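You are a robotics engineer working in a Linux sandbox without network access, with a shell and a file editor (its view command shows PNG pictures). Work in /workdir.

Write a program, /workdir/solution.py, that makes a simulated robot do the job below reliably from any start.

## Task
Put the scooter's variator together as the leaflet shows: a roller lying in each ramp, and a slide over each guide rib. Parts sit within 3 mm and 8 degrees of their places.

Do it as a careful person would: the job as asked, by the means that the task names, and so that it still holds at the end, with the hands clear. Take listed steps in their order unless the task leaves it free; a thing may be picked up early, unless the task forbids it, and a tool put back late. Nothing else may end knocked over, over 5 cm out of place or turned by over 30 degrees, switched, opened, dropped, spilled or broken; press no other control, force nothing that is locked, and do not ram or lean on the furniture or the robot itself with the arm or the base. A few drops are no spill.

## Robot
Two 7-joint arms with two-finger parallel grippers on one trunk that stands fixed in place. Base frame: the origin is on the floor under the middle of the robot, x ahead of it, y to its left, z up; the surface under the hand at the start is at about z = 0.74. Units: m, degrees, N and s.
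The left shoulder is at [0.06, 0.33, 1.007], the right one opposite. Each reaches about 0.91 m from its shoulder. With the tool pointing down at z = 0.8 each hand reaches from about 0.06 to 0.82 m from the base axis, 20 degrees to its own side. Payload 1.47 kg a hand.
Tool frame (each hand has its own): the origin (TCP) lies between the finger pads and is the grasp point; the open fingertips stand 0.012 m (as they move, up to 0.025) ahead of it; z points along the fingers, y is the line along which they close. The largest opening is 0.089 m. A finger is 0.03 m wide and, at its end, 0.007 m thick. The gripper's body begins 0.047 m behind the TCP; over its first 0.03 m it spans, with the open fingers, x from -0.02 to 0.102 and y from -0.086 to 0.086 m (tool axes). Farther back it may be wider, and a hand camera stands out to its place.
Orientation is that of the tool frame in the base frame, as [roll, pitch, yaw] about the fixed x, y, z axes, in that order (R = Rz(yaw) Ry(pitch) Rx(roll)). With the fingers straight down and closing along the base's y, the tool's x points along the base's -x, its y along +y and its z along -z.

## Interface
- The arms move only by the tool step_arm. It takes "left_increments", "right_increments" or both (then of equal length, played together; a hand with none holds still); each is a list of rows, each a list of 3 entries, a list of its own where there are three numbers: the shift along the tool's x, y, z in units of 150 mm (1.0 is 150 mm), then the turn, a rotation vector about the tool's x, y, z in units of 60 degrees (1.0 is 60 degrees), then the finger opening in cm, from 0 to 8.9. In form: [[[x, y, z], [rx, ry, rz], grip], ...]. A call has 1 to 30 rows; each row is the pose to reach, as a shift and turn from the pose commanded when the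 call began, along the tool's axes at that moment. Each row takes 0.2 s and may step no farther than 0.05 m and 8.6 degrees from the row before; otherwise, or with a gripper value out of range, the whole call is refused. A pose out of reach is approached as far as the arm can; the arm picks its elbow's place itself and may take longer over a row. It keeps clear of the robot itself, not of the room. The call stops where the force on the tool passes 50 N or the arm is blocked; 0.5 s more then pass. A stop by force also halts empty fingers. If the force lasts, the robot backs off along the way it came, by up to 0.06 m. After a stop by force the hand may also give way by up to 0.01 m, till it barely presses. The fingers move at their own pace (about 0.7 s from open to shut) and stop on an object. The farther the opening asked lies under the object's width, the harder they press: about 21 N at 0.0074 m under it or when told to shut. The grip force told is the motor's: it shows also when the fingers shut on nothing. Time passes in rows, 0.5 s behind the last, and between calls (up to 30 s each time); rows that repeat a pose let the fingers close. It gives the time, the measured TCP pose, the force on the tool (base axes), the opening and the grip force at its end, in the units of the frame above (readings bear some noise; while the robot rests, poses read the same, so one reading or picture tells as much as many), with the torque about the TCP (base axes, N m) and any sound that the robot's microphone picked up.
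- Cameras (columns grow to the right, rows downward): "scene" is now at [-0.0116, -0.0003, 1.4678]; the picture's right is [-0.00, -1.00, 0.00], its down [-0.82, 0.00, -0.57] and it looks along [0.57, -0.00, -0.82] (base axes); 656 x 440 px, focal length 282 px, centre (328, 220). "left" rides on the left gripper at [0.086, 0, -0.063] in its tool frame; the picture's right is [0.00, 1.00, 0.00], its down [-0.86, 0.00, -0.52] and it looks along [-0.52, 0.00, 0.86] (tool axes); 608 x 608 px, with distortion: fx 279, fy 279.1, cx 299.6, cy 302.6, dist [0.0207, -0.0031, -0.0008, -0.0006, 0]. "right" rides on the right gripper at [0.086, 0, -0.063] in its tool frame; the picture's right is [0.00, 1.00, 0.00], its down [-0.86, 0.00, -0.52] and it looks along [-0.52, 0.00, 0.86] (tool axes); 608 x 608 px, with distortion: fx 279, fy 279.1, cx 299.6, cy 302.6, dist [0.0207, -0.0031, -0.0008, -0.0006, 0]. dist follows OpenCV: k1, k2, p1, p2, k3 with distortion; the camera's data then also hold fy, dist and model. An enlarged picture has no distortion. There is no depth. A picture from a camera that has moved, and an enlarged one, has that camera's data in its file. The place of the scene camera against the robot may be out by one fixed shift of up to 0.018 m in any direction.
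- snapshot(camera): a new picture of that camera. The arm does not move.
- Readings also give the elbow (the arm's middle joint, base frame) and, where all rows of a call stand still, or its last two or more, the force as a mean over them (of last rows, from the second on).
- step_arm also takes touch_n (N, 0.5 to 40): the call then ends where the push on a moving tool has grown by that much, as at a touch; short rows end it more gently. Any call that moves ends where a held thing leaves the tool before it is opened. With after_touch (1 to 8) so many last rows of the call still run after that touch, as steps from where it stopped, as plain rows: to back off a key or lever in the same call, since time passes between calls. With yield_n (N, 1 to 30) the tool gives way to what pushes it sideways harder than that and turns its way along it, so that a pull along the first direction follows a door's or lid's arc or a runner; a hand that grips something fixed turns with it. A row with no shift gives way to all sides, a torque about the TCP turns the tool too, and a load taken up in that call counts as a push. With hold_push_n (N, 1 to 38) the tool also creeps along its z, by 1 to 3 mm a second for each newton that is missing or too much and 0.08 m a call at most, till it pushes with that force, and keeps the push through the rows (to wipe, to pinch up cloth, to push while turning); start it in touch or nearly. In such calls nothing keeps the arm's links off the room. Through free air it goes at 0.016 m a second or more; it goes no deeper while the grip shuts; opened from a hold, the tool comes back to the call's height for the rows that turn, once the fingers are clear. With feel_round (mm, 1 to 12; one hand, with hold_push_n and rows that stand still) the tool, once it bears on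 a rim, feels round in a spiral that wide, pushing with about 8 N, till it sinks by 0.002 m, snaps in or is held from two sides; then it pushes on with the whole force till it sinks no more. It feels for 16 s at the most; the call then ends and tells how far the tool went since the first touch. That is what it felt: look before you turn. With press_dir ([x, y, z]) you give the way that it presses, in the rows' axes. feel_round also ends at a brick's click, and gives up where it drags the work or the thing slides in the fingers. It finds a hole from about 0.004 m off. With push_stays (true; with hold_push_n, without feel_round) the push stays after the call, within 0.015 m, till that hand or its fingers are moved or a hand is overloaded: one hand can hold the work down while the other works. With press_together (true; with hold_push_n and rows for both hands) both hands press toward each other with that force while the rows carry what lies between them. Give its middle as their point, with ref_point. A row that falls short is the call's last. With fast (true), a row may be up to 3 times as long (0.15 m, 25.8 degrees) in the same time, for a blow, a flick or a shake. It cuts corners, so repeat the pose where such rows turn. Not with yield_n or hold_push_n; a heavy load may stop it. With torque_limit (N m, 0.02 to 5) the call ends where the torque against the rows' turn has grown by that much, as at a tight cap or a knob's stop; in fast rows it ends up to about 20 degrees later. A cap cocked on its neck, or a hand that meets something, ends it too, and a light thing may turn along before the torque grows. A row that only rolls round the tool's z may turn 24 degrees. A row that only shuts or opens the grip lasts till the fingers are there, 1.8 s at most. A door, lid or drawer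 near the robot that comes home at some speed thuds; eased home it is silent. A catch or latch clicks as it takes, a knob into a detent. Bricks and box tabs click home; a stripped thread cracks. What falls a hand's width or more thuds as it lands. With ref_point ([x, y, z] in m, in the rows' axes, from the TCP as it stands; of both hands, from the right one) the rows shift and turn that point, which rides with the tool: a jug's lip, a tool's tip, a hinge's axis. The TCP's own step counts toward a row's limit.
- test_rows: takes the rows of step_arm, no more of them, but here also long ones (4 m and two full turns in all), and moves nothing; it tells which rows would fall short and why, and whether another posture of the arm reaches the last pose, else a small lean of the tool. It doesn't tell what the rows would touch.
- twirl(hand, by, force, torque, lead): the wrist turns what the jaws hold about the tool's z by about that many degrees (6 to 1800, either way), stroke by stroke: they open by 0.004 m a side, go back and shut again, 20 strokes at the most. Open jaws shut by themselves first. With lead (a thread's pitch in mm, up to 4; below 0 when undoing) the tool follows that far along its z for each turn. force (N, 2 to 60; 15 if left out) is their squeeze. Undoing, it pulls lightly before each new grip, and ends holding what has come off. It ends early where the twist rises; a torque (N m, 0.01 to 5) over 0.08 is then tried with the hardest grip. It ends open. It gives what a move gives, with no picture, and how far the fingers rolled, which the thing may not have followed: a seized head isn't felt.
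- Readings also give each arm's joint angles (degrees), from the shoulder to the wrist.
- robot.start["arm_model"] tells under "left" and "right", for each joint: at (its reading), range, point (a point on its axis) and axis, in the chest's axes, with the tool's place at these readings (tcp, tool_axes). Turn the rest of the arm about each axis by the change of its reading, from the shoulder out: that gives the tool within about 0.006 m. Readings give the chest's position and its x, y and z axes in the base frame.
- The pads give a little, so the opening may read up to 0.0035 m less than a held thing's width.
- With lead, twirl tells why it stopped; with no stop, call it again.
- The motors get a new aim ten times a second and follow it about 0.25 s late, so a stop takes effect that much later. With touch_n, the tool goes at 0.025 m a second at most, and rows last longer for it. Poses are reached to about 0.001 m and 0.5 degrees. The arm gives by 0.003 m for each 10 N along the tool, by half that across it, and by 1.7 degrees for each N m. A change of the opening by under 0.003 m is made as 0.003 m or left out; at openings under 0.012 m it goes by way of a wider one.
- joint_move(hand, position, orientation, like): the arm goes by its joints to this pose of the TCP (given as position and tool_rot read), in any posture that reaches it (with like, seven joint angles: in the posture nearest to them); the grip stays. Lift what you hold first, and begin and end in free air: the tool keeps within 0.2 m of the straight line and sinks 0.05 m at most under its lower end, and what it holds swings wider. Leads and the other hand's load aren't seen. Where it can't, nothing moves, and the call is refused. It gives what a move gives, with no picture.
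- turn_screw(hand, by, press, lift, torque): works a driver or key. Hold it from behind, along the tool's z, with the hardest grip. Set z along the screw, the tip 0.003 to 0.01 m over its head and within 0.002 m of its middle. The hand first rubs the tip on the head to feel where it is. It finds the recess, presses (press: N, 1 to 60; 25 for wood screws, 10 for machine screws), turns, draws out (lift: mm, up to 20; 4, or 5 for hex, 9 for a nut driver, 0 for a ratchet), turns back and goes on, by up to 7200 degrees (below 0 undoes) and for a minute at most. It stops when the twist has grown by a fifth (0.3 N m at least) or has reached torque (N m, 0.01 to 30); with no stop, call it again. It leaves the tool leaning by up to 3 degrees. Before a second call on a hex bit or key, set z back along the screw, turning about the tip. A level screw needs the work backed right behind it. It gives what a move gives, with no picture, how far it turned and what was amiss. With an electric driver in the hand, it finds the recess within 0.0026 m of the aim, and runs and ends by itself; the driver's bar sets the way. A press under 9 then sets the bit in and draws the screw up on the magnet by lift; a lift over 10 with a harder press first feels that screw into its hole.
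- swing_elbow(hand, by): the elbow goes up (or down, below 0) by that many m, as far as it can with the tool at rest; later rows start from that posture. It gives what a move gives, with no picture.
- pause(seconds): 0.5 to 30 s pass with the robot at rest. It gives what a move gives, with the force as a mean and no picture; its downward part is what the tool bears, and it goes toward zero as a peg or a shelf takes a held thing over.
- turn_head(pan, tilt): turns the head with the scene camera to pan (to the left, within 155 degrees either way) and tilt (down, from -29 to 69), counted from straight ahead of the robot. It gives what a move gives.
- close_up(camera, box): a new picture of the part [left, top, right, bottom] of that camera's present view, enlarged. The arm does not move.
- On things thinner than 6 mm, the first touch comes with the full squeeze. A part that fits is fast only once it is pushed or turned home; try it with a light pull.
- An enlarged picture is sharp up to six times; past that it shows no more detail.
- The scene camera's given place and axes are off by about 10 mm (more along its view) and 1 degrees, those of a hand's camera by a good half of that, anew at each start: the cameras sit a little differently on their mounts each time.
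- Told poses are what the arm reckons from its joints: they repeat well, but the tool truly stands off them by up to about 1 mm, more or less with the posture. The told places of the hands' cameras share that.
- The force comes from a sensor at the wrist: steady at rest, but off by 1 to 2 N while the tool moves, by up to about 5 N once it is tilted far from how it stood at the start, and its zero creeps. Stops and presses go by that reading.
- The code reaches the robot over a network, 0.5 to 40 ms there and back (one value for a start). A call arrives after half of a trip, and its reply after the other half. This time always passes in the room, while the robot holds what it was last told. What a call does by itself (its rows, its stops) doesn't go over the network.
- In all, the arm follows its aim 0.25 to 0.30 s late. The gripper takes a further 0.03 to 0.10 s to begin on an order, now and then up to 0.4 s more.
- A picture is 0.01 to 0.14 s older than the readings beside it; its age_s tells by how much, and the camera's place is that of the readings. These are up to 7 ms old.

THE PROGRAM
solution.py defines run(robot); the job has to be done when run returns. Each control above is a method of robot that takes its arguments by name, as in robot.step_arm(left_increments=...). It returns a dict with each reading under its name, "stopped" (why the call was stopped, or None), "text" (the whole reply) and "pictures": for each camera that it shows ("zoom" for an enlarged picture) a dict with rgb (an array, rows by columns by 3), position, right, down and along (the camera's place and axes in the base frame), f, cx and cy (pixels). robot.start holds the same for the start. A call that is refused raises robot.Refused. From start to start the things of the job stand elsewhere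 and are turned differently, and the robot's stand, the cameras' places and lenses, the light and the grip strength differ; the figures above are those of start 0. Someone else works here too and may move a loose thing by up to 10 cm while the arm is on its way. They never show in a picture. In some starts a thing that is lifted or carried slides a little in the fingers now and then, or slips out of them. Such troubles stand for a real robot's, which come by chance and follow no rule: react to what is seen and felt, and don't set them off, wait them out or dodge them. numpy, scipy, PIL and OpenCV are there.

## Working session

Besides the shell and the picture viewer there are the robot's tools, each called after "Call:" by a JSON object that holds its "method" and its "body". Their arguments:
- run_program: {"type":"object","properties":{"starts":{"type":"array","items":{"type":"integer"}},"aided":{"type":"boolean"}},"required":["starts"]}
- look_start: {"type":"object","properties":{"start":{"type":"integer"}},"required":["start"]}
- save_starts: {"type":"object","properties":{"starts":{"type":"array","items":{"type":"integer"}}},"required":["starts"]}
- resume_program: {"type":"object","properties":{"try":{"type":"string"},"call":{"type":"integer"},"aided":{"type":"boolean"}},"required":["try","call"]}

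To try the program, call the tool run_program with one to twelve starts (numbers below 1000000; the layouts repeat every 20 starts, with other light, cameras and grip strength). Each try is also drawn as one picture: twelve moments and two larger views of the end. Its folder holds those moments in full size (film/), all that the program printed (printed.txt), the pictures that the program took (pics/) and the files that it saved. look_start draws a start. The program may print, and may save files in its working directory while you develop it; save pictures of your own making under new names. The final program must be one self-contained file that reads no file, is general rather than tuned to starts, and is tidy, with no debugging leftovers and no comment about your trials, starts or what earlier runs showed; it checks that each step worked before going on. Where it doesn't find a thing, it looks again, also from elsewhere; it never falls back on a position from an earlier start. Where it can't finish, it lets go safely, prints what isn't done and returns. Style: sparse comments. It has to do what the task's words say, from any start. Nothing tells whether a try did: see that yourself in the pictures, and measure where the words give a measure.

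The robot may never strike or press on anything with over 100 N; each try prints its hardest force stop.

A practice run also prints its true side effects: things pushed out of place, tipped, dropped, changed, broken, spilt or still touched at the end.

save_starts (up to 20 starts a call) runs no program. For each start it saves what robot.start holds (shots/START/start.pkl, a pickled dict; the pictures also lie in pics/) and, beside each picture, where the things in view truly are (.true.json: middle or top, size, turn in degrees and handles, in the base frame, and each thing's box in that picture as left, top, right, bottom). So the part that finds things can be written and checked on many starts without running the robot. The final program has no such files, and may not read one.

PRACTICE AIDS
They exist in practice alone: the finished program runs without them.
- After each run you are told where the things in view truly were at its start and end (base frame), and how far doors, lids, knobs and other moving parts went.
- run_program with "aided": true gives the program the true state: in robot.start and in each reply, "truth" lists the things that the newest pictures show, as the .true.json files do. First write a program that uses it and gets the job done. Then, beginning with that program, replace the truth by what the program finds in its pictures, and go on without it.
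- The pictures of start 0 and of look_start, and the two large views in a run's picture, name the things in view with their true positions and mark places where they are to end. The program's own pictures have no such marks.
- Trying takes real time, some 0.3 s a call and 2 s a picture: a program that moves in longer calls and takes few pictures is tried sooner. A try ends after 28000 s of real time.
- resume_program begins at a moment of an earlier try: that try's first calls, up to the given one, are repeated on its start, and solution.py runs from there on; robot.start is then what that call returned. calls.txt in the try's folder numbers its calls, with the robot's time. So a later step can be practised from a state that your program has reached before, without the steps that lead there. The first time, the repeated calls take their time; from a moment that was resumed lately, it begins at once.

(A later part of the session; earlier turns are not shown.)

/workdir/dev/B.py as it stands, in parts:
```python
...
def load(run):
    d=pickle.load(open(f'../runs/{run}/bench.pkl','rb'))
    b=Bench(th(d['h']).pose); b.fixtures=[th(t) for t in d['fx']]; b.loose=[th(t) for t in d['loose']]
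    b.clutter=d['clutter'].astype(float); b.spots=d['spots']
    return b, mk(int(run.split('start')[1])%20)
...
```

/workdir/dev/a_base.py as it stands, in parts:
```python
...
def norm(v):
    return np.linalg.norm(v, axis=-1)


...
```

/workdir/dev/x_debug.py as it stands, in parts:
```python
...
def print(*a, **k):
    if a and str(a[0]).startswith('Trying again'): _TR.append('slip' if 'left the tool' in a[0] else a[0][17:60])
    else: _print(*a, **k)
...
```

```bash
cd /workdir/dev; cat e_plan.py
```

```text
class Bench:
    """What stands where on the bench."""
    CELL = 6

    def __init__(self, housing):
        self.centre = housing
        self.table = housing.p[2]
        self.housing = Thing(HOUSING, housing)
        self.fixtures, self.loose, self.seated, self.failed = [], [], {}, []
        self.overview, self.explained = None, []
        self.corner = housing.p - vec(330, 720, 0)
        self.clutter = np.full((1, 1, 1), 999.0)
        self.spots = np.zeros((0, 3))

    def known(self):
        parts = [Thing(shape, self.housing.pose @ pose) for (shape, _), pose in self.seated.items()]
        return [self.housing] + parts + self.fixtures

    def obstacles(self, without=None):
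        return self.known() + [thing for thing in self.loose if thing.score > SURE and thing is not without]

    def free_seats(self, shape):
        return {k: self.housing.pose @ seat for k, seat in enumerate(shape.seats) if (shape, k) not in self.seated}

    def lacking(self, shape):
        return sum(thing.shape is shape and thing.score > SURE for thing in self.loose) < len(self.free_seats(shape))

    def wanted(self):
        return [shape for shape in (ROLLER, SLIDE, PLATE, SLEEVE) if self.free_seats(shape)]

    def note(self, thing):
        """Enter a part that was seen, as seated or as loose."""
        shape, body = thing.shape, thing.pose(thing.shape.edges[:, :3])
        self.loose = [other for other in self.loose if other.distance(body).min() > -3.5
                      and (other.shape is not shape or norm(other.pose.p - thing.pose.p) > shape.radius)]
        seats = [k for k, seat in enumerate(shape.seats) if thing.sits_at(self.housing.pose @ seat, 2.2, 7)]
        if seats:
            self.seated[shape, seats[0]] = self.housing.pose.inverse() @ thing.pose
        else:
            self.loose.append(thing)
            if self.to_clutter(body).min() < 8:
                self.map_clutter(self.overview, self.explained + [thing])
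        self.loose = [other for other in self.loose if other.shape in self.wanted()]

    def to_clutter(self, points):
        return ndimage.map_coordinates(self.clutter, ((points - self.corner) / self.CELL).T, order=1, mode="nearest")

    def room(self, points, without=None):
        """The distance from each point to the nearest thing that stands on the table."""
        room = self.to_clutter(points)
        for thing in self.obstacles(without):
            near = norm(points - thing.pose.p) < thing.shape.radius + 85
            if near.any():
                room[near] = np.minimum(room[near], thing.distance(points[near]))
        return room

    def clearance(self, balls, pose=Pose(), without=None):
        points = pose(balls[:, :3])
        return (np.minimum(self.room(points, without), points[:, 2] - self.table) - balls[:, 3]).min()

    def admits(self, arm, q):
        balls = arm.chain.balls(q)
        return self.clearance(balls) > 0 and balls[0, 0] > 130

    def blame(self, pose):
        return 5 * sum(pose.near(other, 7, 20) for other in self.failed)

    def find_fixtures(self, picture):
        """Find the leaflet, the base and the boards. The leaflet's paper sets the picture's white."""
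        middle = self.centre.p
        leaflet = max((locate(picture, LEAFLET, middle + (150, y, 2), LEAFLET.turns, 100, (20, 20, 0.5, 0.3, 2, 5), tries=4)
                       for y in (-120, 0, 120)), key=lambda thing: thing.score)
        paper = picture.project(leaflet.pose(np.mgrid[20:280:10, -190:190:10, :1].T[0]))
        picture.white = np.percentile(picture.sample(paper), 70, axis=(0, 1))
        level = (0.1, 0.05, 0.05, 5)
        base = locate(picture, BASE, middle, spun([0 * EZ], 3, 180), 3, (0.3, 0.3) + level, [self.housing], 2)
        self.fixtures = [Thing(Leaflet(4), leaflet.pose), Thing(BASE, Pose(base.pose.R, middle))]
        grid = middle + np.mgrid[-280:280:4, -520:520:4, :1].T[0]
        wood = picture.marks(is_wood(*picture.colours()), grid + 9 * EZ)
        labels, count = ndimage.label(ndimage.binary_opening(wood, np.ones((7, 7))))
        for area in (grid[labels == label + 1] for label in range(count)):
            if len(area) > 750:
                board = max((locate(picture, shape, area.mean(0), spun([0 * EZ], 3), 40, (9, 9) + level, tries=4)
                             for shape in BOARDS), key=lambda thing: thing.score)
                self.fixtures += [board] * bool(board.score > 0.5)

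    def map_clutter(self, picture, explained):
        """Whatever is neither mat nor explained counts as standing as high as the picture allows."""
        self.overview, self.explained = picture, explained
        mat = is_mat(*picture.colours())
        strange = ~mat & ~picture.covered(explained, self.table, 9)
        strange = ndimage.binary_opening(strange, np.ones((3, 3)))
        grid = self.corner + self.CELL * np.moveaxis(np.indices((125, 240, 45), np.float32), 0, -1)
        on_mat = picture.marks(ndimage.binary_erosion(mat, iterations=2), grid[:, :, 0])
        blocked = np.logical_and.accumulate(picture.marks(strange, grid), axis=2)
        blocked &= np.logical_or.accumulate(on_mat, axis=0)[..., None]
        self.clutter = self.CELL * (ndimage.distance_transform_edt(~blocked) - 0.5)
        inland = np.cumsum(on_mat, axis=0) > 70 / self.CELL
        self.spots = grid[::3, ::3, 0][(on_mat & inland)[::3, ::3]]

    def free_spots(self, arm, without=None):
        """Roomy places on the mat within an arm's reach, each with a cost."""
        spots = self.spots[between(norm((self.spots - arm.chain.shoulder)[:, :2]), 320, 650) < 0]
        costs = sum((enough / np.clip(self.room(spots + z * EZ, without), 1, 1.4 * enough)) ** 2
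                    for z, enough in ((5, 50), (160, 100))).tolist()
        chosen = []
        for cost, spot in sorted(zip(costs, spots), key=lambda pair: pair[0]):
            if cost < 8 and len(chosen) < 10 and all(norm(spot - other) > 65 for _, other in chosen):
                chosen.append((cost - min(costs), spot))
        return chosen


# An option is a generator that yields its costs one by one and returns its plan.
def best_of(options):
    heap, paid = [(0.0, k, option) for k, option in enumerate(options)], 0.0
    while heap:
        cost, k, option = heapq.heappop(heap)
        if cost > paid:
            yield cost - paid
            paid = cost
        try:
            cost += next(option)
        except StopIteration as end:
            return end.value
        if cost < NEVER:
            heapq.heappush(heap, (cost, k, option))
    yield NEVER


def decide(options, what):
    search = best_of(options)
    try:
        while next(search) < NEVER:
            pass
    except StopIteration as end:
        return end.value
    raise Trouble(f"found no way to {what}")


def lean_cost(up):
    """The cost of the hand's lean, from the upward direction in the tool's axes."""
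    x, y, z = up.T
    tilt = np.degrees(np.arctan2(x, -z))
    cost = np.interp(tilt, (-33, 0, 45, 64), (1.4, 0, 1.2, 3.5)) + 8 * y ** 2
    return np.where((between(tilt, -33, 64) < 0) & (abs(y) < 0.55), cost, NEVER)


def tightness(clearance, least):
    return max(0.0, 12 * (least / clearance) ** 2 - 0.4) if clearance > least else NEVER


def approach(pose):
    """The most upward direction along the faces of the fingers."""
    return unit(EZ - pose.R[2, 1] * pose.R[:, 1])


Way = namedtuple("Way", "cost R seat")
Pick = namedtuple("Pick", "arm tool held opening grip")
Put = namedtuple("Put", "tool hover seat leeway")
Drag = namedtuple("Drag", "arm tool stroke shift")
Nudge = namedtuple("Nudge", "arm tool side")
Route = namedtuple("Route", "poses posture")


class Planner:
    """Chooses how to take one part and where to let go of it: at its seat, or on the mat for a better grip."""
    REGRIP, DRAG = 14, 28

    def __init__(self, bench, shape, part=None):
        self.bench, self.shape, self.part = bench, shape, part
        body = np.vstack([0.8 * shape.edges[:, :3], shape.edges[:, :3]])
        self.seats = [seat for seat in bench.free_seats(shape).values()
                      if all(other.distance(seat(body) + z * EZ).min() > 0
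                             for other in bench.loose if other is not part for z in (0, 10))]
        self.to_seats = [Way(0, seat.R @ same, seat) for seat in self.seats for same in shape.symmetries]
        self.to_mat = [Way(self.REGRIP * (1 + quarters), turn(swing(up, EZ)), None) for up, quarters in shape.rests]
        self.spots = lru_cache(lambda arm: bench.free_spots(arm, part))

    def ways_down(self, R, grip):
        """The turns in which a part that has the turn R in the hand can be put down; on the mat it may still lean."""
        leans = [(abs(angle) / 6, turn(grip.axis * angle)) for angle in (0, -15, 15)]
        ways = [Way(way.cost + cost, way.R @ lean, None) for way in self.to_mat for cost, lean in leans]
        ways += self.to_seats * (grip.seats and self.shape is not ROLLER)
        costs = lean_cost(np.array([way.R[2] for way in ways]) @ R.T)
        ways = [Way(way.cost + cost, way.R, way.seat) for way, cost in zip(ways, costs) if cost < NEVER]
        return ways + [Way(0, None, seat) for seat in self.seats] * (grip.seats and self.shape is ROLLER)

    def reach(self, arm, tool, start):
        q = arm.chain.posture(tool)
        yield NEVER if q is None else abs(q[6] - start[6]) / 300 + max(0, 25 - arm.chain.spare(q)) / 8
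        yield NEVER if arm.chain.posture(tool.shifted(60 * EZ)) is None or not self.bench.admits(arm, q) else 0
        return q

    def puts(self, arm, grip, held, ways, origin, start):
        shape, bench = self.shape, self.bench
        balls = np.r_[hand_balls(grip.width), hand_balls(grip.width + SLACK)]

        def at(cost, tool, rise, seat, leeway):
            hover, way_there = tool.shifted(rise), norm((tool.p - origin.p)[:2])
            yield cost + (max(0, way_there + 25 - norm((bench.centre.p - origin.p)[:2])) / 100 if seat else way_there / 400)
            yield bench.blame(hover) + 0.3 * (arm.held is not None and not hover.near(origin, 5, 8))
            yield tightness(bench.clearance(balls, tool), 0.3 if seat else 0.8)
            yield from self.reach(arm, tool, start)
            return Put(tool, hover, seat, leeway)

        def in_ramp(seat, hand):
            out, up, _ = hand(held.p)
            lift = max(0, 0.7 * max(out, 0) - up)
            yield (out - 1.5) ** 2 / 3 + 0.4 * max(0, up - 4.5) ** 2 if -1.6 < out < 6 else NEVER
            return (yield from at(0, (seat @ hand).shifted(lift * EZ), 23 * EZ, seat, 2))

        def by(way):
            yield way.cost
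            if way.R is None:
                return (yield from best_of(in_ramp(way.seat, hand) for hand in shape.hands))
            tool = Pose(way.R) @ held.inverse()
            tips = tool(balls[balls[:, 3] == 0, :3])[:, 2].min()
            if way.seat:
                height = bench.housing.pose.local(way.seat.p)[2]
                drop = max(0, shape.lowest_tip - height - tips)
                cost = drop / 4 if drop < min(22, shape.leeway) else NEVER
                rise = max(8, shape.hover - height - drop) * EZ + shape.slant * way.seat.R[:, 0]
                return (yield from at(cost, tool.shifted(way.seat.p + drop * EZ), rise, way.seat, max(2, shape.leeway - drop)))
            height = -(shape.edges[:, :3] @ way.R[2]).min()
            drop = max(0, 2.5 - height - tips)
            yield drop * (1 + drop / 4)
            return (yield from best_of(at(cost, Pose(R, (*spot[:2], bench.table + height + drop)) @ tool, 25 * EZ, None, 4)
                                       for cost, spot in self.spots(arm) for R in ROUND[:24]))

        return map(by, ways)

    def picks(self, arms, active):
        part, shape, bench = self.part, self.shape, self.bench

        def with_offset(arm, grip, pose, R, aside, bite, ways, q):
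            patch, tip = grip.patch @ R, fingertip(grip.width)
            origin = vec(patch[:, 0].mean() + aside, 0, patch[:, 2].min() + bite + 1 - tip)
            x, _, z = (patch - origin).T
            depth = np.minimum(14 - abs(x), tip - 1 - z).max()
            yield (aside / 10) ** 2 + 0.25 * (shape.bite - depth) ** 2 if depth > 2.7 else NEVER
            held = Pose(R, R @ origin).inverse()
            tool = pose @ held.inverse()
            yield bench.blame(tool)
            shut = bench.clearance(hand_balls(grip.width), tool, part)
            yield tightness(shut, 0.8)
            clearance, opening = max((min(5, shut, bench.clearance(hand_balls(opening), tool)), opening)
                                     for opening in grip.width + vec(5, 8, 12))
            yield tightness(clearance, 0.8) - tightness(shut, 0.8)
            yield from best_of(self.puts(arm, grip, held, ways, tool, q))
            return Pick(arm, tool, held, opening, grip)

        def with_turn(arm, grip, pose, R):
            yield lean_cost(pose.R[2] @ R) + (arm is not active)
            ways = self.ways_down(R.T, grip)
            least = min((way.cost for way in ways), default=NEVER)
            yield least - self.REGRIP * (not grip.seats)
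            q = yield from self.reach(arm, pose @ Pose(R, -25 * R[:, 2]), arm.joints)
            ways = [Way(way.cost - least, way.R, way.seat) for way in ways]
            return (yield from best_of(with_offset(arm, grip, pose, R, aside, shape.bite + more, ways, q)
                                       for aside in range(-12, 13, 3) for more in (3, 0, -1.2, -2.4, -3.6)))

        def leans(grip):
            """A part is taken as it lies; a small one may also be squared or tipped by the closing fingers."""
            axis = part.pose.R @ grip.axis
            square = swing(axis, axis * (1, 1, 0))
            yield 0, 0 * EZ
            if shape in (ROLLER, SLIDE):
                yield norm(square) / 10 if 4 < norm(square) < 42 else NEVER, square
                yield from ((20, angle * unit(np.cross(axis, EZ))) for angle in (-12, 12) if grip.seats)

        def with_grip(grip, cost, lean):
            yield self.REGRIP * (not grip.seats) + cost
            pose, R = Pose(turn(lean) @ part.pose.R, part.pose.p), turn(swing(EY, grip.axis))
            return (yield from best_of(with_turn(arm, grip, pose, R @ turn(EY * a)) for arm in arms for a in range(0, 360, 15)))

        return [with_grip(grip, *lean) for grip in shape.grips for lean in leans(grip)]

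    def drags(self, arms):
        """Options for drawing a hemmed-in part into the open under the shut fingertips; a lying cylinder rolls."""
        part, bench = self.part, self.bench
        body, axis = part.pose(self.shape.edges[:, :3]), part.pose.R[:, 2]
        top = vec(*part.pose.p[:2], body[:, 2].max())
        _, quarters = max(self.shape.rests, key=lambda rest: part.pose.R[2] @ rest[0])
        across = unit(np.cross(axis, EZ)) * (self.shape.symmetries is ROUND and abs(axis[2]) < 0.4)

        def with_hand(shift, arm, R, aside):
            tool = Pose(R, top + aside * R[:, 0] + fingertip(0) * EZ)
            rolled = across * (across @ shift)
            x, y, _ = abs(tool.local(top - rolled))
            yield abs(aside) / 9 + bench.blame(tool) if x < 11 and y < 6 else NEVER
            yield tightness(min(bench.clearance(hand_balls(0), tool.shifted(by), part)
                                for by in np.linspace(0, shift + rolled, 6)), 0.8)
            yield from self.reach(arm, tool, arm.joints)
            return Drag(arm, tool, shift + rolled, shift)

        def by(shift):
            before, after = bench.room(top + [0 * shift, shift], part)
            yield self.DRAG + self.REGRIP * quarters + 150 / np.clip(after, 5, 35) + before / 2 - (after - before) / 10
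            yield 5 * max(0, 1 - min(bench.room(body + 2 * EZ + by, part).min() for by in np.linspace(shift / 4, shift, 6)))
            return (yield from best_of(with_hand(shift, arm, hand_axes(yaw), aside)
                                       for arm in arms for yaw in range(0, 360, 15) for aside in (-9, -4, 0, 4, 9)))

        return [by(size * way) for size in (5, 12, 20, 30) for way in AROUND]

    def nudges(self, arms, active):
        """Options for righting a roller that is wedged aslant between the walls of a ramp."""
        def with_hand(seat, arm, tool):
            out, up, along = self.part.pose.R[:, 2] @ seat.R
            yield 0 if norm(self.part.pose.p - seat.p) < 9 and abs(out) < 0.45 and abs(up) < 0.92 else NEVER
            yield self.bench.blame(tool) + (arm is not active) + abs(15 - angle_between(tool.R[:, 2], -EZ))
            yield from self.reach(arm, tool, arm.joints)
            return Nudge(arm, tool, np.sign(up * along) * seat.R[:, 2])

        return [with_hand(seat, arm, seat @ hand) for seat in self.seats for arm in arms for hand in self.shape.hands]


def viewpoints(bench, arm, point, extra, seen_from=()):
    """Options for poses from which an arm's camera looks at a point."""
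    def option(yaw, tilt, distance):
        R = hand_axes(yaw, tilt)
        tool = Pose(R, point - R @ MOUNT(distance * EZ))
        eye = tool(MOUNT.p)
        yield extra + abs(tilt - 5) / 30 + (distance - 210) / 60 + 3 * sum(norm(eye - other) < 130 for other in seen_from)
        q = arm.chain.posture(tool)
        yield NEVER if q is None else abs(q[6] - arm.joints[6]) / 200 + max(0, 30 - arm.chain.spare(q)) / 10
        around = point + circle(12, 5, 8)[:, :3]
        yield 6 * np.any([thing.hides(around, eye) for thing in bench.known()], axis=0).mean() + bench.blame(tool)
        yield 0 if bench.clearance(hand_balls(89), tool) > 22 and bench.admits(arm, q) else NEVER
        return arm, tool

    return [option(yaw, tilt, distance)
            for yaw in range(0, 360, 20) for tilt in (-20, 0, 15, 30, 50) for distance in (210, 250, 300)]


def routes(bench, arm, goal, lowest_jump):
    """Options for going up, across and down to a pose: along straight lines, or across by the joints."""
    chain, balls = arm.chain, hand_balls(round(max(arm.opening, arm.gap)))
    if arm.held:
        points = arm.held.pose(arm.held.shape.edges[::3, :3])
        balls = np.r_[balls, np.c_[points, np.zeros(len(points))]]

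    def raised(pose, height):
        lowest = (pose(balls[:, :3])[:, 2] - balls[:, 3]).min()
        return pose.shifted(EZ * max(0, bench.table + height - lowest))

    def drawn_in(pose, by):
        out = (pose.p - chain.shoulder) * (1, 1, 0)
        return pose.shifted(-unit(out) * np.clip(norm(out) - 340, 0, by))

    def steps(poses, stride):
        return [pose for a, b in zip(poses, poses[1:]) for pose in arm.line(a, b, stride)]

    def strain(postures):
        if chain.spare(postures) < min(3, chain.spare(arm.joints) - 1):
            return NEVER
        last = postures[-1]
        return (abs(last[2]) / 25 + max(0, 15 - chain.spare(last)) / 3
                + 30 * (not all(bench.admits(arm, q) for q in postures[::-2])))

    def straight(height, way):
        yield height / 60 + way
        start, end = raised(arm.aim, height), raised(goal, height)
        inner = [drawn_in(pose, 170) for pose in (start, end)]
        upright = [Pose(turn(swing(pose.R[:, 2], -EZ)) @ pose.R, pose.p) for pose in inner]
        via = ([], [Pose(end.R, start.p)], [Pose(start.R, end.p)], inner, upright)[way]
        poses = [start] + [raised(pose, height) for pose in via] + [end]
        yield 3 * tightness(min(bench.clearance(balls, pose) for pose in steps(poses, 8)), 2.5)
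        yield strain(chain.follow(arm.joints, steps([arm.aim] + poses + [goal], 20)))
        return Route(poses, None)

    def by_joints(height, inward):
        yield height / 100 + inward / 50 + (5 if arm.held else 1)
        start, end = (raised(pose, height) for pose in (arm.aim, goal))
        first, last = drawn_in(start, inward), drawn_in(end, inward)
        q = chain.posture(last)
        yield NEVER if q is None else 0
        yield 10 * any(bench.clearance(balls, pose) < 2 for pose in steps([start, first], 15) + steps([last, end], 15))
        up = chain.follow(arm.joints, steps([arm.aim, start, first], 20))
        across = np.linspace(up[-1], q, int(abs(q - up[-1]).max() / 4) + 15)
        yield strain(np.r_[up, across, chain.follow(q, steps([last, end, goal], 20))])
        poses = [chain.forward(q)[0] for q in across]
        yield NEVER if min(pose.p[2] for pose in poses) < min(first.p[2], last.p[2]) - 40 else 0
        yield tightness(min(bench.clearance(balls, pose) for pose in poses), 8)
        return Route([start, first, last, end], q)

    return ([straight(height, way) for height in (40, 62, 85, 130, 200) for way in range(5)]
            + [by_joints(height, inward) for height in (100, 150, 220, 300) if height >= lowest_jump
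               for inward in (0, 80, 200)])
```

```bash
cd /workdir; cat dev/a_base.py dev/d_arm.py
```

```text
import heapq
from collections import namedtuple
from contextlib import suppress
from functools import lru_cache, reduce

import cv2
import numpy as np
from scipy import ndimage
from scipy.spatial.transform import Rotation

# Lengths are in mm and angles in degrees.
EX, EY, EZ = np.eye(3)
DOWN = np.diag([-1.0, 1.0, -1.0])
NEVER = float("inf")
SURE = 0.62
SLACK = 2.4


class Trouble(Exception):
    pass


def vec(*values):
    return np.array(values, float)


def norm(v):
    return np.linalg.norm(v, axis=-1)


def unit(v):
    return v / np.maximum(norm(v), 1e-12)[..., None]


def wrap(angle, period=360):
    return (angle + period / 2) % period - period / 2


def heading(v):
    return np.degrees(np.arctan2(v[1], v[0]))


def angle_between(a, b):
    return np.degrees(np.arccos(np.clip(unit(a) @ unit(b), -1, 1)))


def turn(rotvec):
    return cv2.Rodrigues(np.radians(np.asarray(rotvec, float)))[0]


def turn_of(R):
    return Rotation.from_matrix(R).as_rotvec(degrees=True)


def swing(a, b):
    """The rotation vector of the shortest turn from direction a to direction b."""
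    return unit(np.cross(a, b) + 1e-9 * EX) * angle_between(a, b)


def hand_axes(yaw, tilt=0.0):
    """Fingers down, turned by yaw; a positive tilt raises the camera's side."""
    return turn(EZ * yaw) @ DOWN @ turn(EY * tilt)


class Pose:
    def __init__(self, R=None, p=(0, 0, 0)):
        self.R = np.eye(3) if R is None else R
        self.p = np.array(p, float)

    def __matmul__(self, other):
        return Pose(self.R @ other.R, self.R @ other.p + self.p)

    def __call__(self, points):
        return points @ self.R.T + self.p

    def local(self, points):
        return (points - self.p) @ self.R

    def inverse(self):
        return Pose(self.R.T, -self.p @ self.R)

    def shifted(self, by):
        return Pose(self.R, self.p + by)

    def near(self, other, distance, angle):
        return norm(other.p - self.p) < distance and norm(turn_of(other.R @ self.R.T)) < angle

    def toward(self, other, share):
        return Pose(turn(share * turn_of(other.R @ self.R.T)) @ self.R, self.p + share * (other.p - self.p))


MOUNT = Pose(np.array([[0, 1, 0], [-0.85585, 0, -0.51723], [-0.51723, 0, 0.85585]]).T, (86.3, 0, -62.85))


def fingertip(gap):
    """How far the fingertips stand ahead of the TCP at an opening."""
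    return np.sqrt(55.5 ** 2 - (gap / 2 - 9) ** 2) - 30.47


class Chain:
    """One arm's joints, for telling beforehand where it reaches and in which posture."""

    def __init__(self, model, chest):
        self.at = np.array(model["at"])
        self.range = np.array(model["range"])
        self.range[3] = 24, 176
        self.points = chest(1000 * np.array(model["point"]))
        self.axes = unit(np.array(model["axis"]) @ chest.R.T)
        self.tool = chest @ Pose(np.array(model["tool_axes"]).T, 1000 * np.array(model["tcp"]))
        self.shoulder = self.points[0]
        self.rest = vec(0, 15, 0, 110, 0, 55, 0)
        self.rest_heading = heading(self.forward(self.rest)[0].p - self.shoulder)

    def forward(self, q):
        move, points, axes = Pose(), [], []
        for point, axis, change in zip(self.points, self.axes, q - self.at):
            points.append(move(point))
            axes.append(move.R @ axis)
            R = turn(axis * change)
            move = move @ Pose(R, point - R @ point)
        return move @ self.tool, np.array(points), np.array(axes)

    def solve(self, pose):
        """The joint angles for a pose with the elbow up."""
        q = self.rest.copy()
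        q[0] = wrap(heading(pose.p - self.shoulder) - self.rest_heading) * np.sign(self.axes[0, 2])
        used = [0, 1, 3, 4, 5]
        for _ in range(25):
            tool, points, axes = self.forward(q)
            along = tool.R[:, 2]
            error = np.r_[(pose.p - tool.p) / 300, pose.R[:, 2] - along]
            if norm(error) < 2e-3:
                q[6] = turn_of(pose.R @ tool.R.T) @ axes[6]
                return q
            jacobian = np.c_[np.cross(axes, tool.p - points) / 300, np.cross(axes, along)][used]
            step = np.degrees(np.linalg.solve(jacobian @ jacobian.T + 1e-3 * np.eye(5), jacobian @ error))
            q[used] += step * min(1, 25 / abs(step).max())
        return None

    def follow(self, q, poses):
        """The joint angles that the arm drifts through when it is led along poses."""
        postures = []
        for pose in poses:
            for _ in range(2):
                tool, points, axes = self.forward(q)
                error = np.r_[(pose.p - tool.p) / 300, np.radians(turn_of(pose.R @ tool.R.T))]
                jacobian = np.c_[np.cross(axes, tool.p - points) / 300, axes]
                q = q + np.degrees(jacobian @ np.linalg.solve(jacobian.T @ jacobian + 1e-4 * np.eye(6), error))
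            postures.append(q)
        return np.array(postures)

    def spare(self, q):
        """How far joint angles stay from their limits and from the wrist's dead point."""
        dead = np.hypot(q[..., 5], 0.5 * (abs(q[..., 4]) - 90)) - 8
        return min((q - self.range[:, 0]).min(), (self.range[:, 1] - q).min(), dead.min())

    def posture(self, pose):
        q = self.solve(pose)
        return q if q is not None and self.spare(q) > 8 else None

    def balls(self, q):
        _, points, axes = self.forward(q)
        forearm = np.linspace(points[4], points[3], 6)
        return np.c_[np.r_[forearm + 35 * axes[5], forearm - 35 * axes[5]], np.full(12, 62)]


@lru_cache
def hand_balls(opening):
    """The hand as points with radii, in the tool's axes."""
    half, tip = opening / 2, fingertip(opening)
    rim = [(-15, 0, -41), (-15, 0, -2.2), (-12.8, 0, 0), (12.8, 0, 0), (15, 0, -2.2), (15, 0, -41)]
    rim = np.r_[rim, outline(rim, 3)[:, :3], outline([(0, 0, -2), (0, 0, -41)], 4)[:, :3]]
    bracket = [(-8.2, 0, -41), (-8.2, 0, -8.5), (8.2, 0, -8.5), (8.2, 0, -41)]
    bracket = np.r_[bracket, outline(bracket, 3)[:, :3]]
    finger = np.r_[rim - EZ, rim + 3.5 * EY, rim + 7 * EY, bracket + 11 * EY, bracket + 14 * EY] + [0, half, tip]
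    side = np.r_[np.c_[finger, np.zeros(len(finger))],
                 [(0, half + 14, tip - 50, 17), (0, half + 28, tip - 61, 18), (0, min(half + 41, 74), -50, 18),
                  (0, 30, -72, 30), (0, 22, -105, 41), (0, 15, -140, 48)]]
    return np.r_[side, side * [1, -1, 1, 1], [(0, 0, -70, 27), (0, 0, -175, 52), (0, 0, -215, 58), (0, 0, -250, 64),
                                              (97, 0, -82, 30), (60, 0, -100, 26)]]


class Camera:
    def __init__(self, robot, name):
        self.robot, self.name = robot, name
        self.correction, self.white = Pose(), vec(190, 175, 155)
        self.full = self.picture(robot.start, name)

    def picture(self, reply, key):
        return Picture(reply["pictures"][key], self.correction, self.white)

    def snapshot(self):
        self.full = self.picture(self.robot.snapshot(camera=self.name), self.name)
        return self.full

    def enlarge(self, pixels):
        size = self.full.size
        low, high = np.clip([pixels.min(0), pixels.max(0)], 0, size)
        span = size * np.clip(((high - low) / size).max(), 1 / 6, 0.9)
        corner = np.clip((low + high - span) / 2, 0, size - span)
        box = [round(v) for v in np.r_[corner, corner + span]]
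        return self.picture(self.robot.close_up(camera=self.name, box=box), "zoom")

    def look(self, point, radius):
        return self.enlarge(self.full.project(point + radius * np.r_[np.eye(3), -np.eye(3)] @ self.full.eye.R.T))

    def mosaic(self, points):
        """One sharp picture of a wide area, joined from enlarged ones."""
        pixels = np.clip(self.full.project(points), 0, self.full.size)
        low, span = pixels.min(0), np.ptp(pixels, axis=0)
        cell = span / (3, 2)
        tiles = [self.enlarge(low + [at * cell - 2, (at + 1) * cell + 2]) for at in np.array(list(np.ndindex(3, 2)))]
        zoom = tiles[0].f / self.full.f
        size, centre = (span * zoom).astype(int), (self.full.centre - low) * zoom
        rgb = np.zeros((size[1], size[0], 3), np.float32)
        for tile in tiles:
            ratio = tiles[0].f / tile.f
            cv2.warpAffine(tile.rgb, np.c_[ratio * np.eye(2), centre - ratio * tile.centre], tuple(size), rgb,
                           borderMode=cv2.BORDER_TRANSPARENT)
        whole = tiles[0]
        whole.rgb, whole.size, whole.centre = rgb, size, centre
        return whole


class Arm:
    """pose is where the tool was last seen to be, aim where it was last sent."""

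    def __init__(self, robot, name, side):
        self.robot, self.name, self.side = robot, name, side
        start = robot.start
        chest = Pose(np.array(start["chest axes"]).T, 1000 * np.array(start["chest position"]))
        self.chain = Chain(start["arm_model"][name], chest)
        self.parking = Pose(hand_axes(90 * side), self.chain.shoulder + vec(230, 230 * side, 55))
        self.read(start)
        self.aim, self.sightings, self.opening = self.pose, 0, 89
        self.camera = Camera(robot, name)
        self.told_mount = self.pose.inverse() @ self.camera.full.told
        self.set_mount(MOUNT)
        self.held = self.grip = None

    def set_mount(self, mount):
        self.mount = mount
        self.camera.correction = self.told_mount.inverse() @ mount

    def read(self, reply):
        R = Rotation.from_euler("xyz", reply[self.name + "_tool_rot"], degrees=True).as_matrix()
        self.pose = Pose(R, 1000 * np.array(reply[self.name + "_position"]))
        self.joints = np.array(reply[self.name + "_joint angles"])
        self.gap = 1000 * reply[self.name + "_finger_gap"]
        return reply["stopped"]

    def look(self, point, radius):
        self.camera.full.eye = self.pose @ self.mount
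        picture = self.camera.look(point, radius)
        self.pose = picture.told @ self.told_mount.inverse()
        self.sightings += 1
        self.aim = self.aim.toward(self.pose, max(0.12, 1 / (1 + self.sightings)))
        return picture

    def holds(self):
        return self.gap > self.grip.width - 4.5

    def fingers(self):
        return Thing(Fingers(max(self.gap, self.grip.width if self.held else 0)), self.pose)

    def play(self, poses, **options):
        """Run through poses and come to rest; gives the reason of a stop."""
        poses = poses + poses[-1:]
        while poses:
            rows = []
            for pose in poses[:30]:
                step = self.aim.inverse() @ pose
                rotvec = turn_of(step.R)
                if norm(rotvec) > 170:
                    break
                rows.append([(step.p / 150).tolist(), (rotvec / 60).tolist(), float(self.opening) / 10])
            stopped = self.read(self.robot.step_arm(**{self.name + "_increments": rows}, **options))
            self.aim, poses = poses[len(rows) - 1], poses[len(rows):]
            if stopped or not (poses or self.pose.near(self.aim, 2, 1.5)):
                self.aim, self.sightings = self.pose, 0
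            if stopped:
                return stopped
        return None

    def line(self, start, end, stride):
        """Poses along a straight line; the roll goes the way round that the wrist's range allows."""
        lean = swing(start.R[:, 2], end.R[:, 2])
        roll = turn_of((turn(lean) @ start.R).T @ end.R)[2]
        first, last = self.chain.solve(start), self.chain.solve(end)
        if first is not None and last is not None:
            if start is self.aim:
                first = self.joints + wrap(first - self.joints)
            wrist = (last[6] - first[6]) * np.sign(self.chain.axes[6] @ self.chain.tool.R[:, 2])
            roll = wrist + wrap(roll - wrist)
        count = int(max(1, np.ceil(norm(end.p - start.p) / stride), np.ceil(np.hypot(norm(lean), roll) / 8.2)))
        return [Pose(turn(lean * t) @ start.R @ turn(EZ * roll * t), start.p + t * (end.p - start.p))
                for t in np.arange(1, count + 1) / count]

    def path(self, route, stride):
        return [pose for start, end in zip([self.aim] + route, route) for pose in self.line(start, end, stride) + [end]]

    def move(self, *route, stride=30):
        for rest, tolerance in ((route, 2), (route[-1:], 4)):
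            if stopped := self.play(self.path(list(rest), stride)):
                raise Trouble(f"the {self.name} arm was stopped: {stopped}")
            if self.pose.near(route[-1], tolerance, 0.75 * tolerance):
                return
        raise Trouble(f"the {self.name} hand fell short")

    def feel(self, pose, force):
        """Go slowly till the pose is reached or something is touched; gives the distance that is left."""
        self.play(self.path([pose], 3), touch_n=force)
        return norm(self.aim.p - pose.p)

    def rub(self, pose, force):
        self.play(self.path([pose], 2.5), hold_push_n=force)
        self.aim, self.sightings = self.pose, 0

    def set_opening(self, opening):
        self.opening = opening
        self.play([self.aim] * 3)

    def jump(self, pose, posture):
        """Go by the joints; tells whether the robot was willing."""
        angles = Rotation.from_matrix(pose.R).as_euler("xyz", degrees=True)
        try:
            stopped = self.read(self.robot.joint_move(hand=self.name, position=(pose.p / 1000).tolist(),
                                                      orientation=angles.tolist(), like=posture.tolist()))
        except self.robot.Refused:
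            return False
        self.aim, self.sightings = self.pose, 0
        if stopped:
            raise Trouble(f"the {self.name} arm was stopped: {stopped}")
        return True

    def calibrate(self):
        """Find where the hand's camera truly sits from the look of the fingers."""
        views = []
        for opening, radius in ((18, 40), (70, 78)):
            self.set_opening(opening)
            self.play([self.aim] * 2)
            picture = self.look(self.pose(10 * EZ), radius)
            picture.eye = MOUNT
            views.append((picture, Fingers(self.gap)))
        guesses = [match(*views[0], depth * EZ, [np.eye(3)], 16)[0] for depth in range(-21, 22, 3)]
        guesses = [match(*views[0], guess.pose.p, [np.eye(3)], 3)[0] for guess in guesses]
        fits = []
        for guess in sorted(guesses, key=lambda thing: -thing.score)[:4]:
            pose, _ = refine(views[:1], guess.pose, 1.5, (9, 9, 9, 0.05, 0.05, 0.05))
            fits.append(refine(views, pose, 1, (5, 5, 5, 1, 1, 1)))
        pose, score = max(fits, key=lambda fit: fit[1])
        if score > 0.55:
            self.set_mount(pose.inverse() @ MOUNT)
        self.opening = 89
        return score > 0.55
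```

```bash
cd /workdir; cat > /tmp/rng.py <<'E'
import json,glob,numpy as np,collections
R=collections.defaultdict(list)
for n in range(20):
    d={}
    for f in glob.glob(f'shots/{n}/pics/*.true.json'):
        for t in json.load(open(f)):
            d[t['name']]=t
    H=[v for k,v in d.items() if 'housing' in k.lower() or 'variator' in k.lower()]
    if n==0: print(list(d)); print(H[0])
    h=np.array(H[0].get('centre',H[0].get('top')))*1000
    for k,v in d.items():
        c=np.array(v.get('centre',v.get('top')))*1000
        R[''.join(ch for ch in k if not ch.isdigit())].append(np.r_[c-h,c])
for k,v in R.items():
    v=np.array(v); print(k,len(v),v.min(0).round(),v.max(0).round(), np.linalg.norm(v[:,:2],axis=1).max().round())
E
python3 /tmp/rng.py
```

```text
Traceback (most recent call last):
  File "/tmp/rng.py", line 7, in <module>
    d[t['name']]=t
      ~^^^^^^^^
TypeError: string indices must be integers, not 'str'
```

```bash
cd /workdir; ls shots/0/pics; head -c 900 shots/0/pics/*scene*.true.json
```

```text
000_left.json
000_left.png
000_left.true.json
000_right.json
000_right.png
000_right.true.json
000_scene.json
000_scene.png
000_scene.true.json
{"time_s": 0.0, "things": [{"name": "green roller", "centre": [0.532, 0.06, 0.749], "size": [0.018, 0.014, 0.018], "yaw": -6.0, "tilt": 0, "foot_top_z": [0.74, 0.758], "box": [308, 206, 313, 212]}, {"name": "green roller", "centre": [0.669, 0.274, 0.749], "size": [0.018, 0.014, 0.018], "yaw": -115.0, "tilt": 0, "foot_top_z": [0.74, 0.758]}, {"name": "green roller", "centre": [0.585, 0.173, 0.758], "size": [0.018, 0.014, 0.018], "yaw": 47.0, "tilt": 0, "foot_top_z": [0.749, 0.767], "box": [272, 191, 279, 198]}, {"name": "green roller", "centre": [0.619, 0.124, 0.758], "size": [0.018, 0.014, 0.018], "yaw":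 41.0, "tilt": 0, "foot_top_z": [0.749, 0.767]}, {"name": "green roller", "centre": [0.581, 0.018, 0.757], "size": [0.018, 0.014, 0.018], "yaw": -161.0, "tilt": 0, "foot_top_z": [0.748, 0.766]}, {"name": "green roller", "centre": [0.351, 0.247, 0.749], "size": [0.018, 0.014, 0.018], "yaw"
```

```bash
cd /workdir; cat > /tmp/rng.py <<'E'
import json,glob,numpy as np,collections
R=collections.defaultdict(list)
for n in range(20):
    d={}
    for f in glob.glob(f'shots/{n}/pics/*.true.json'):
        for t in json.load(open(f))['things']:
            d[t['name'],tuple(t.get('centre',t.get('top',[0,0,0])))]=t
    H=[v for k,v in d.items() if 'housing' in k[0].lower() or 'pulley' in k[0].lower()]
    if n==0: print(set(k[0] for k in d)); print(H)
    h=np.array(H[0].get('centre',H[0].get('top')))*1000
    for k,v in d.items():
        c=np.array(k[1])*1000
        R[''.join(ch for ch in k[0] if not ch.isdigit())].append(np.r_[(c-h)[:2],c,1000*np.array(v.get('size',[0,0,0]))])
for k,v in R.items():
    v=np.array(v); print(k,len(v),v.min(0).round(),v.max(0).round(), np.linalg.norm(v[:,:2],axis=1).max().round())
E
python3 /tmp/rng.py
```

```text
{'white slide', 'green roller', 'ramp plate', 'orange plug', 'orange lead', 'roller board', 'slide board', 'steel sleeve'}
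[]Traceback (most recent call last):
  File "/tmp/rng.py", line 10, in <module>
    h=np.array(H[0].get('centre',H[0].get('top')))*1000
               ~^^^
IndexError: list index out of range
```

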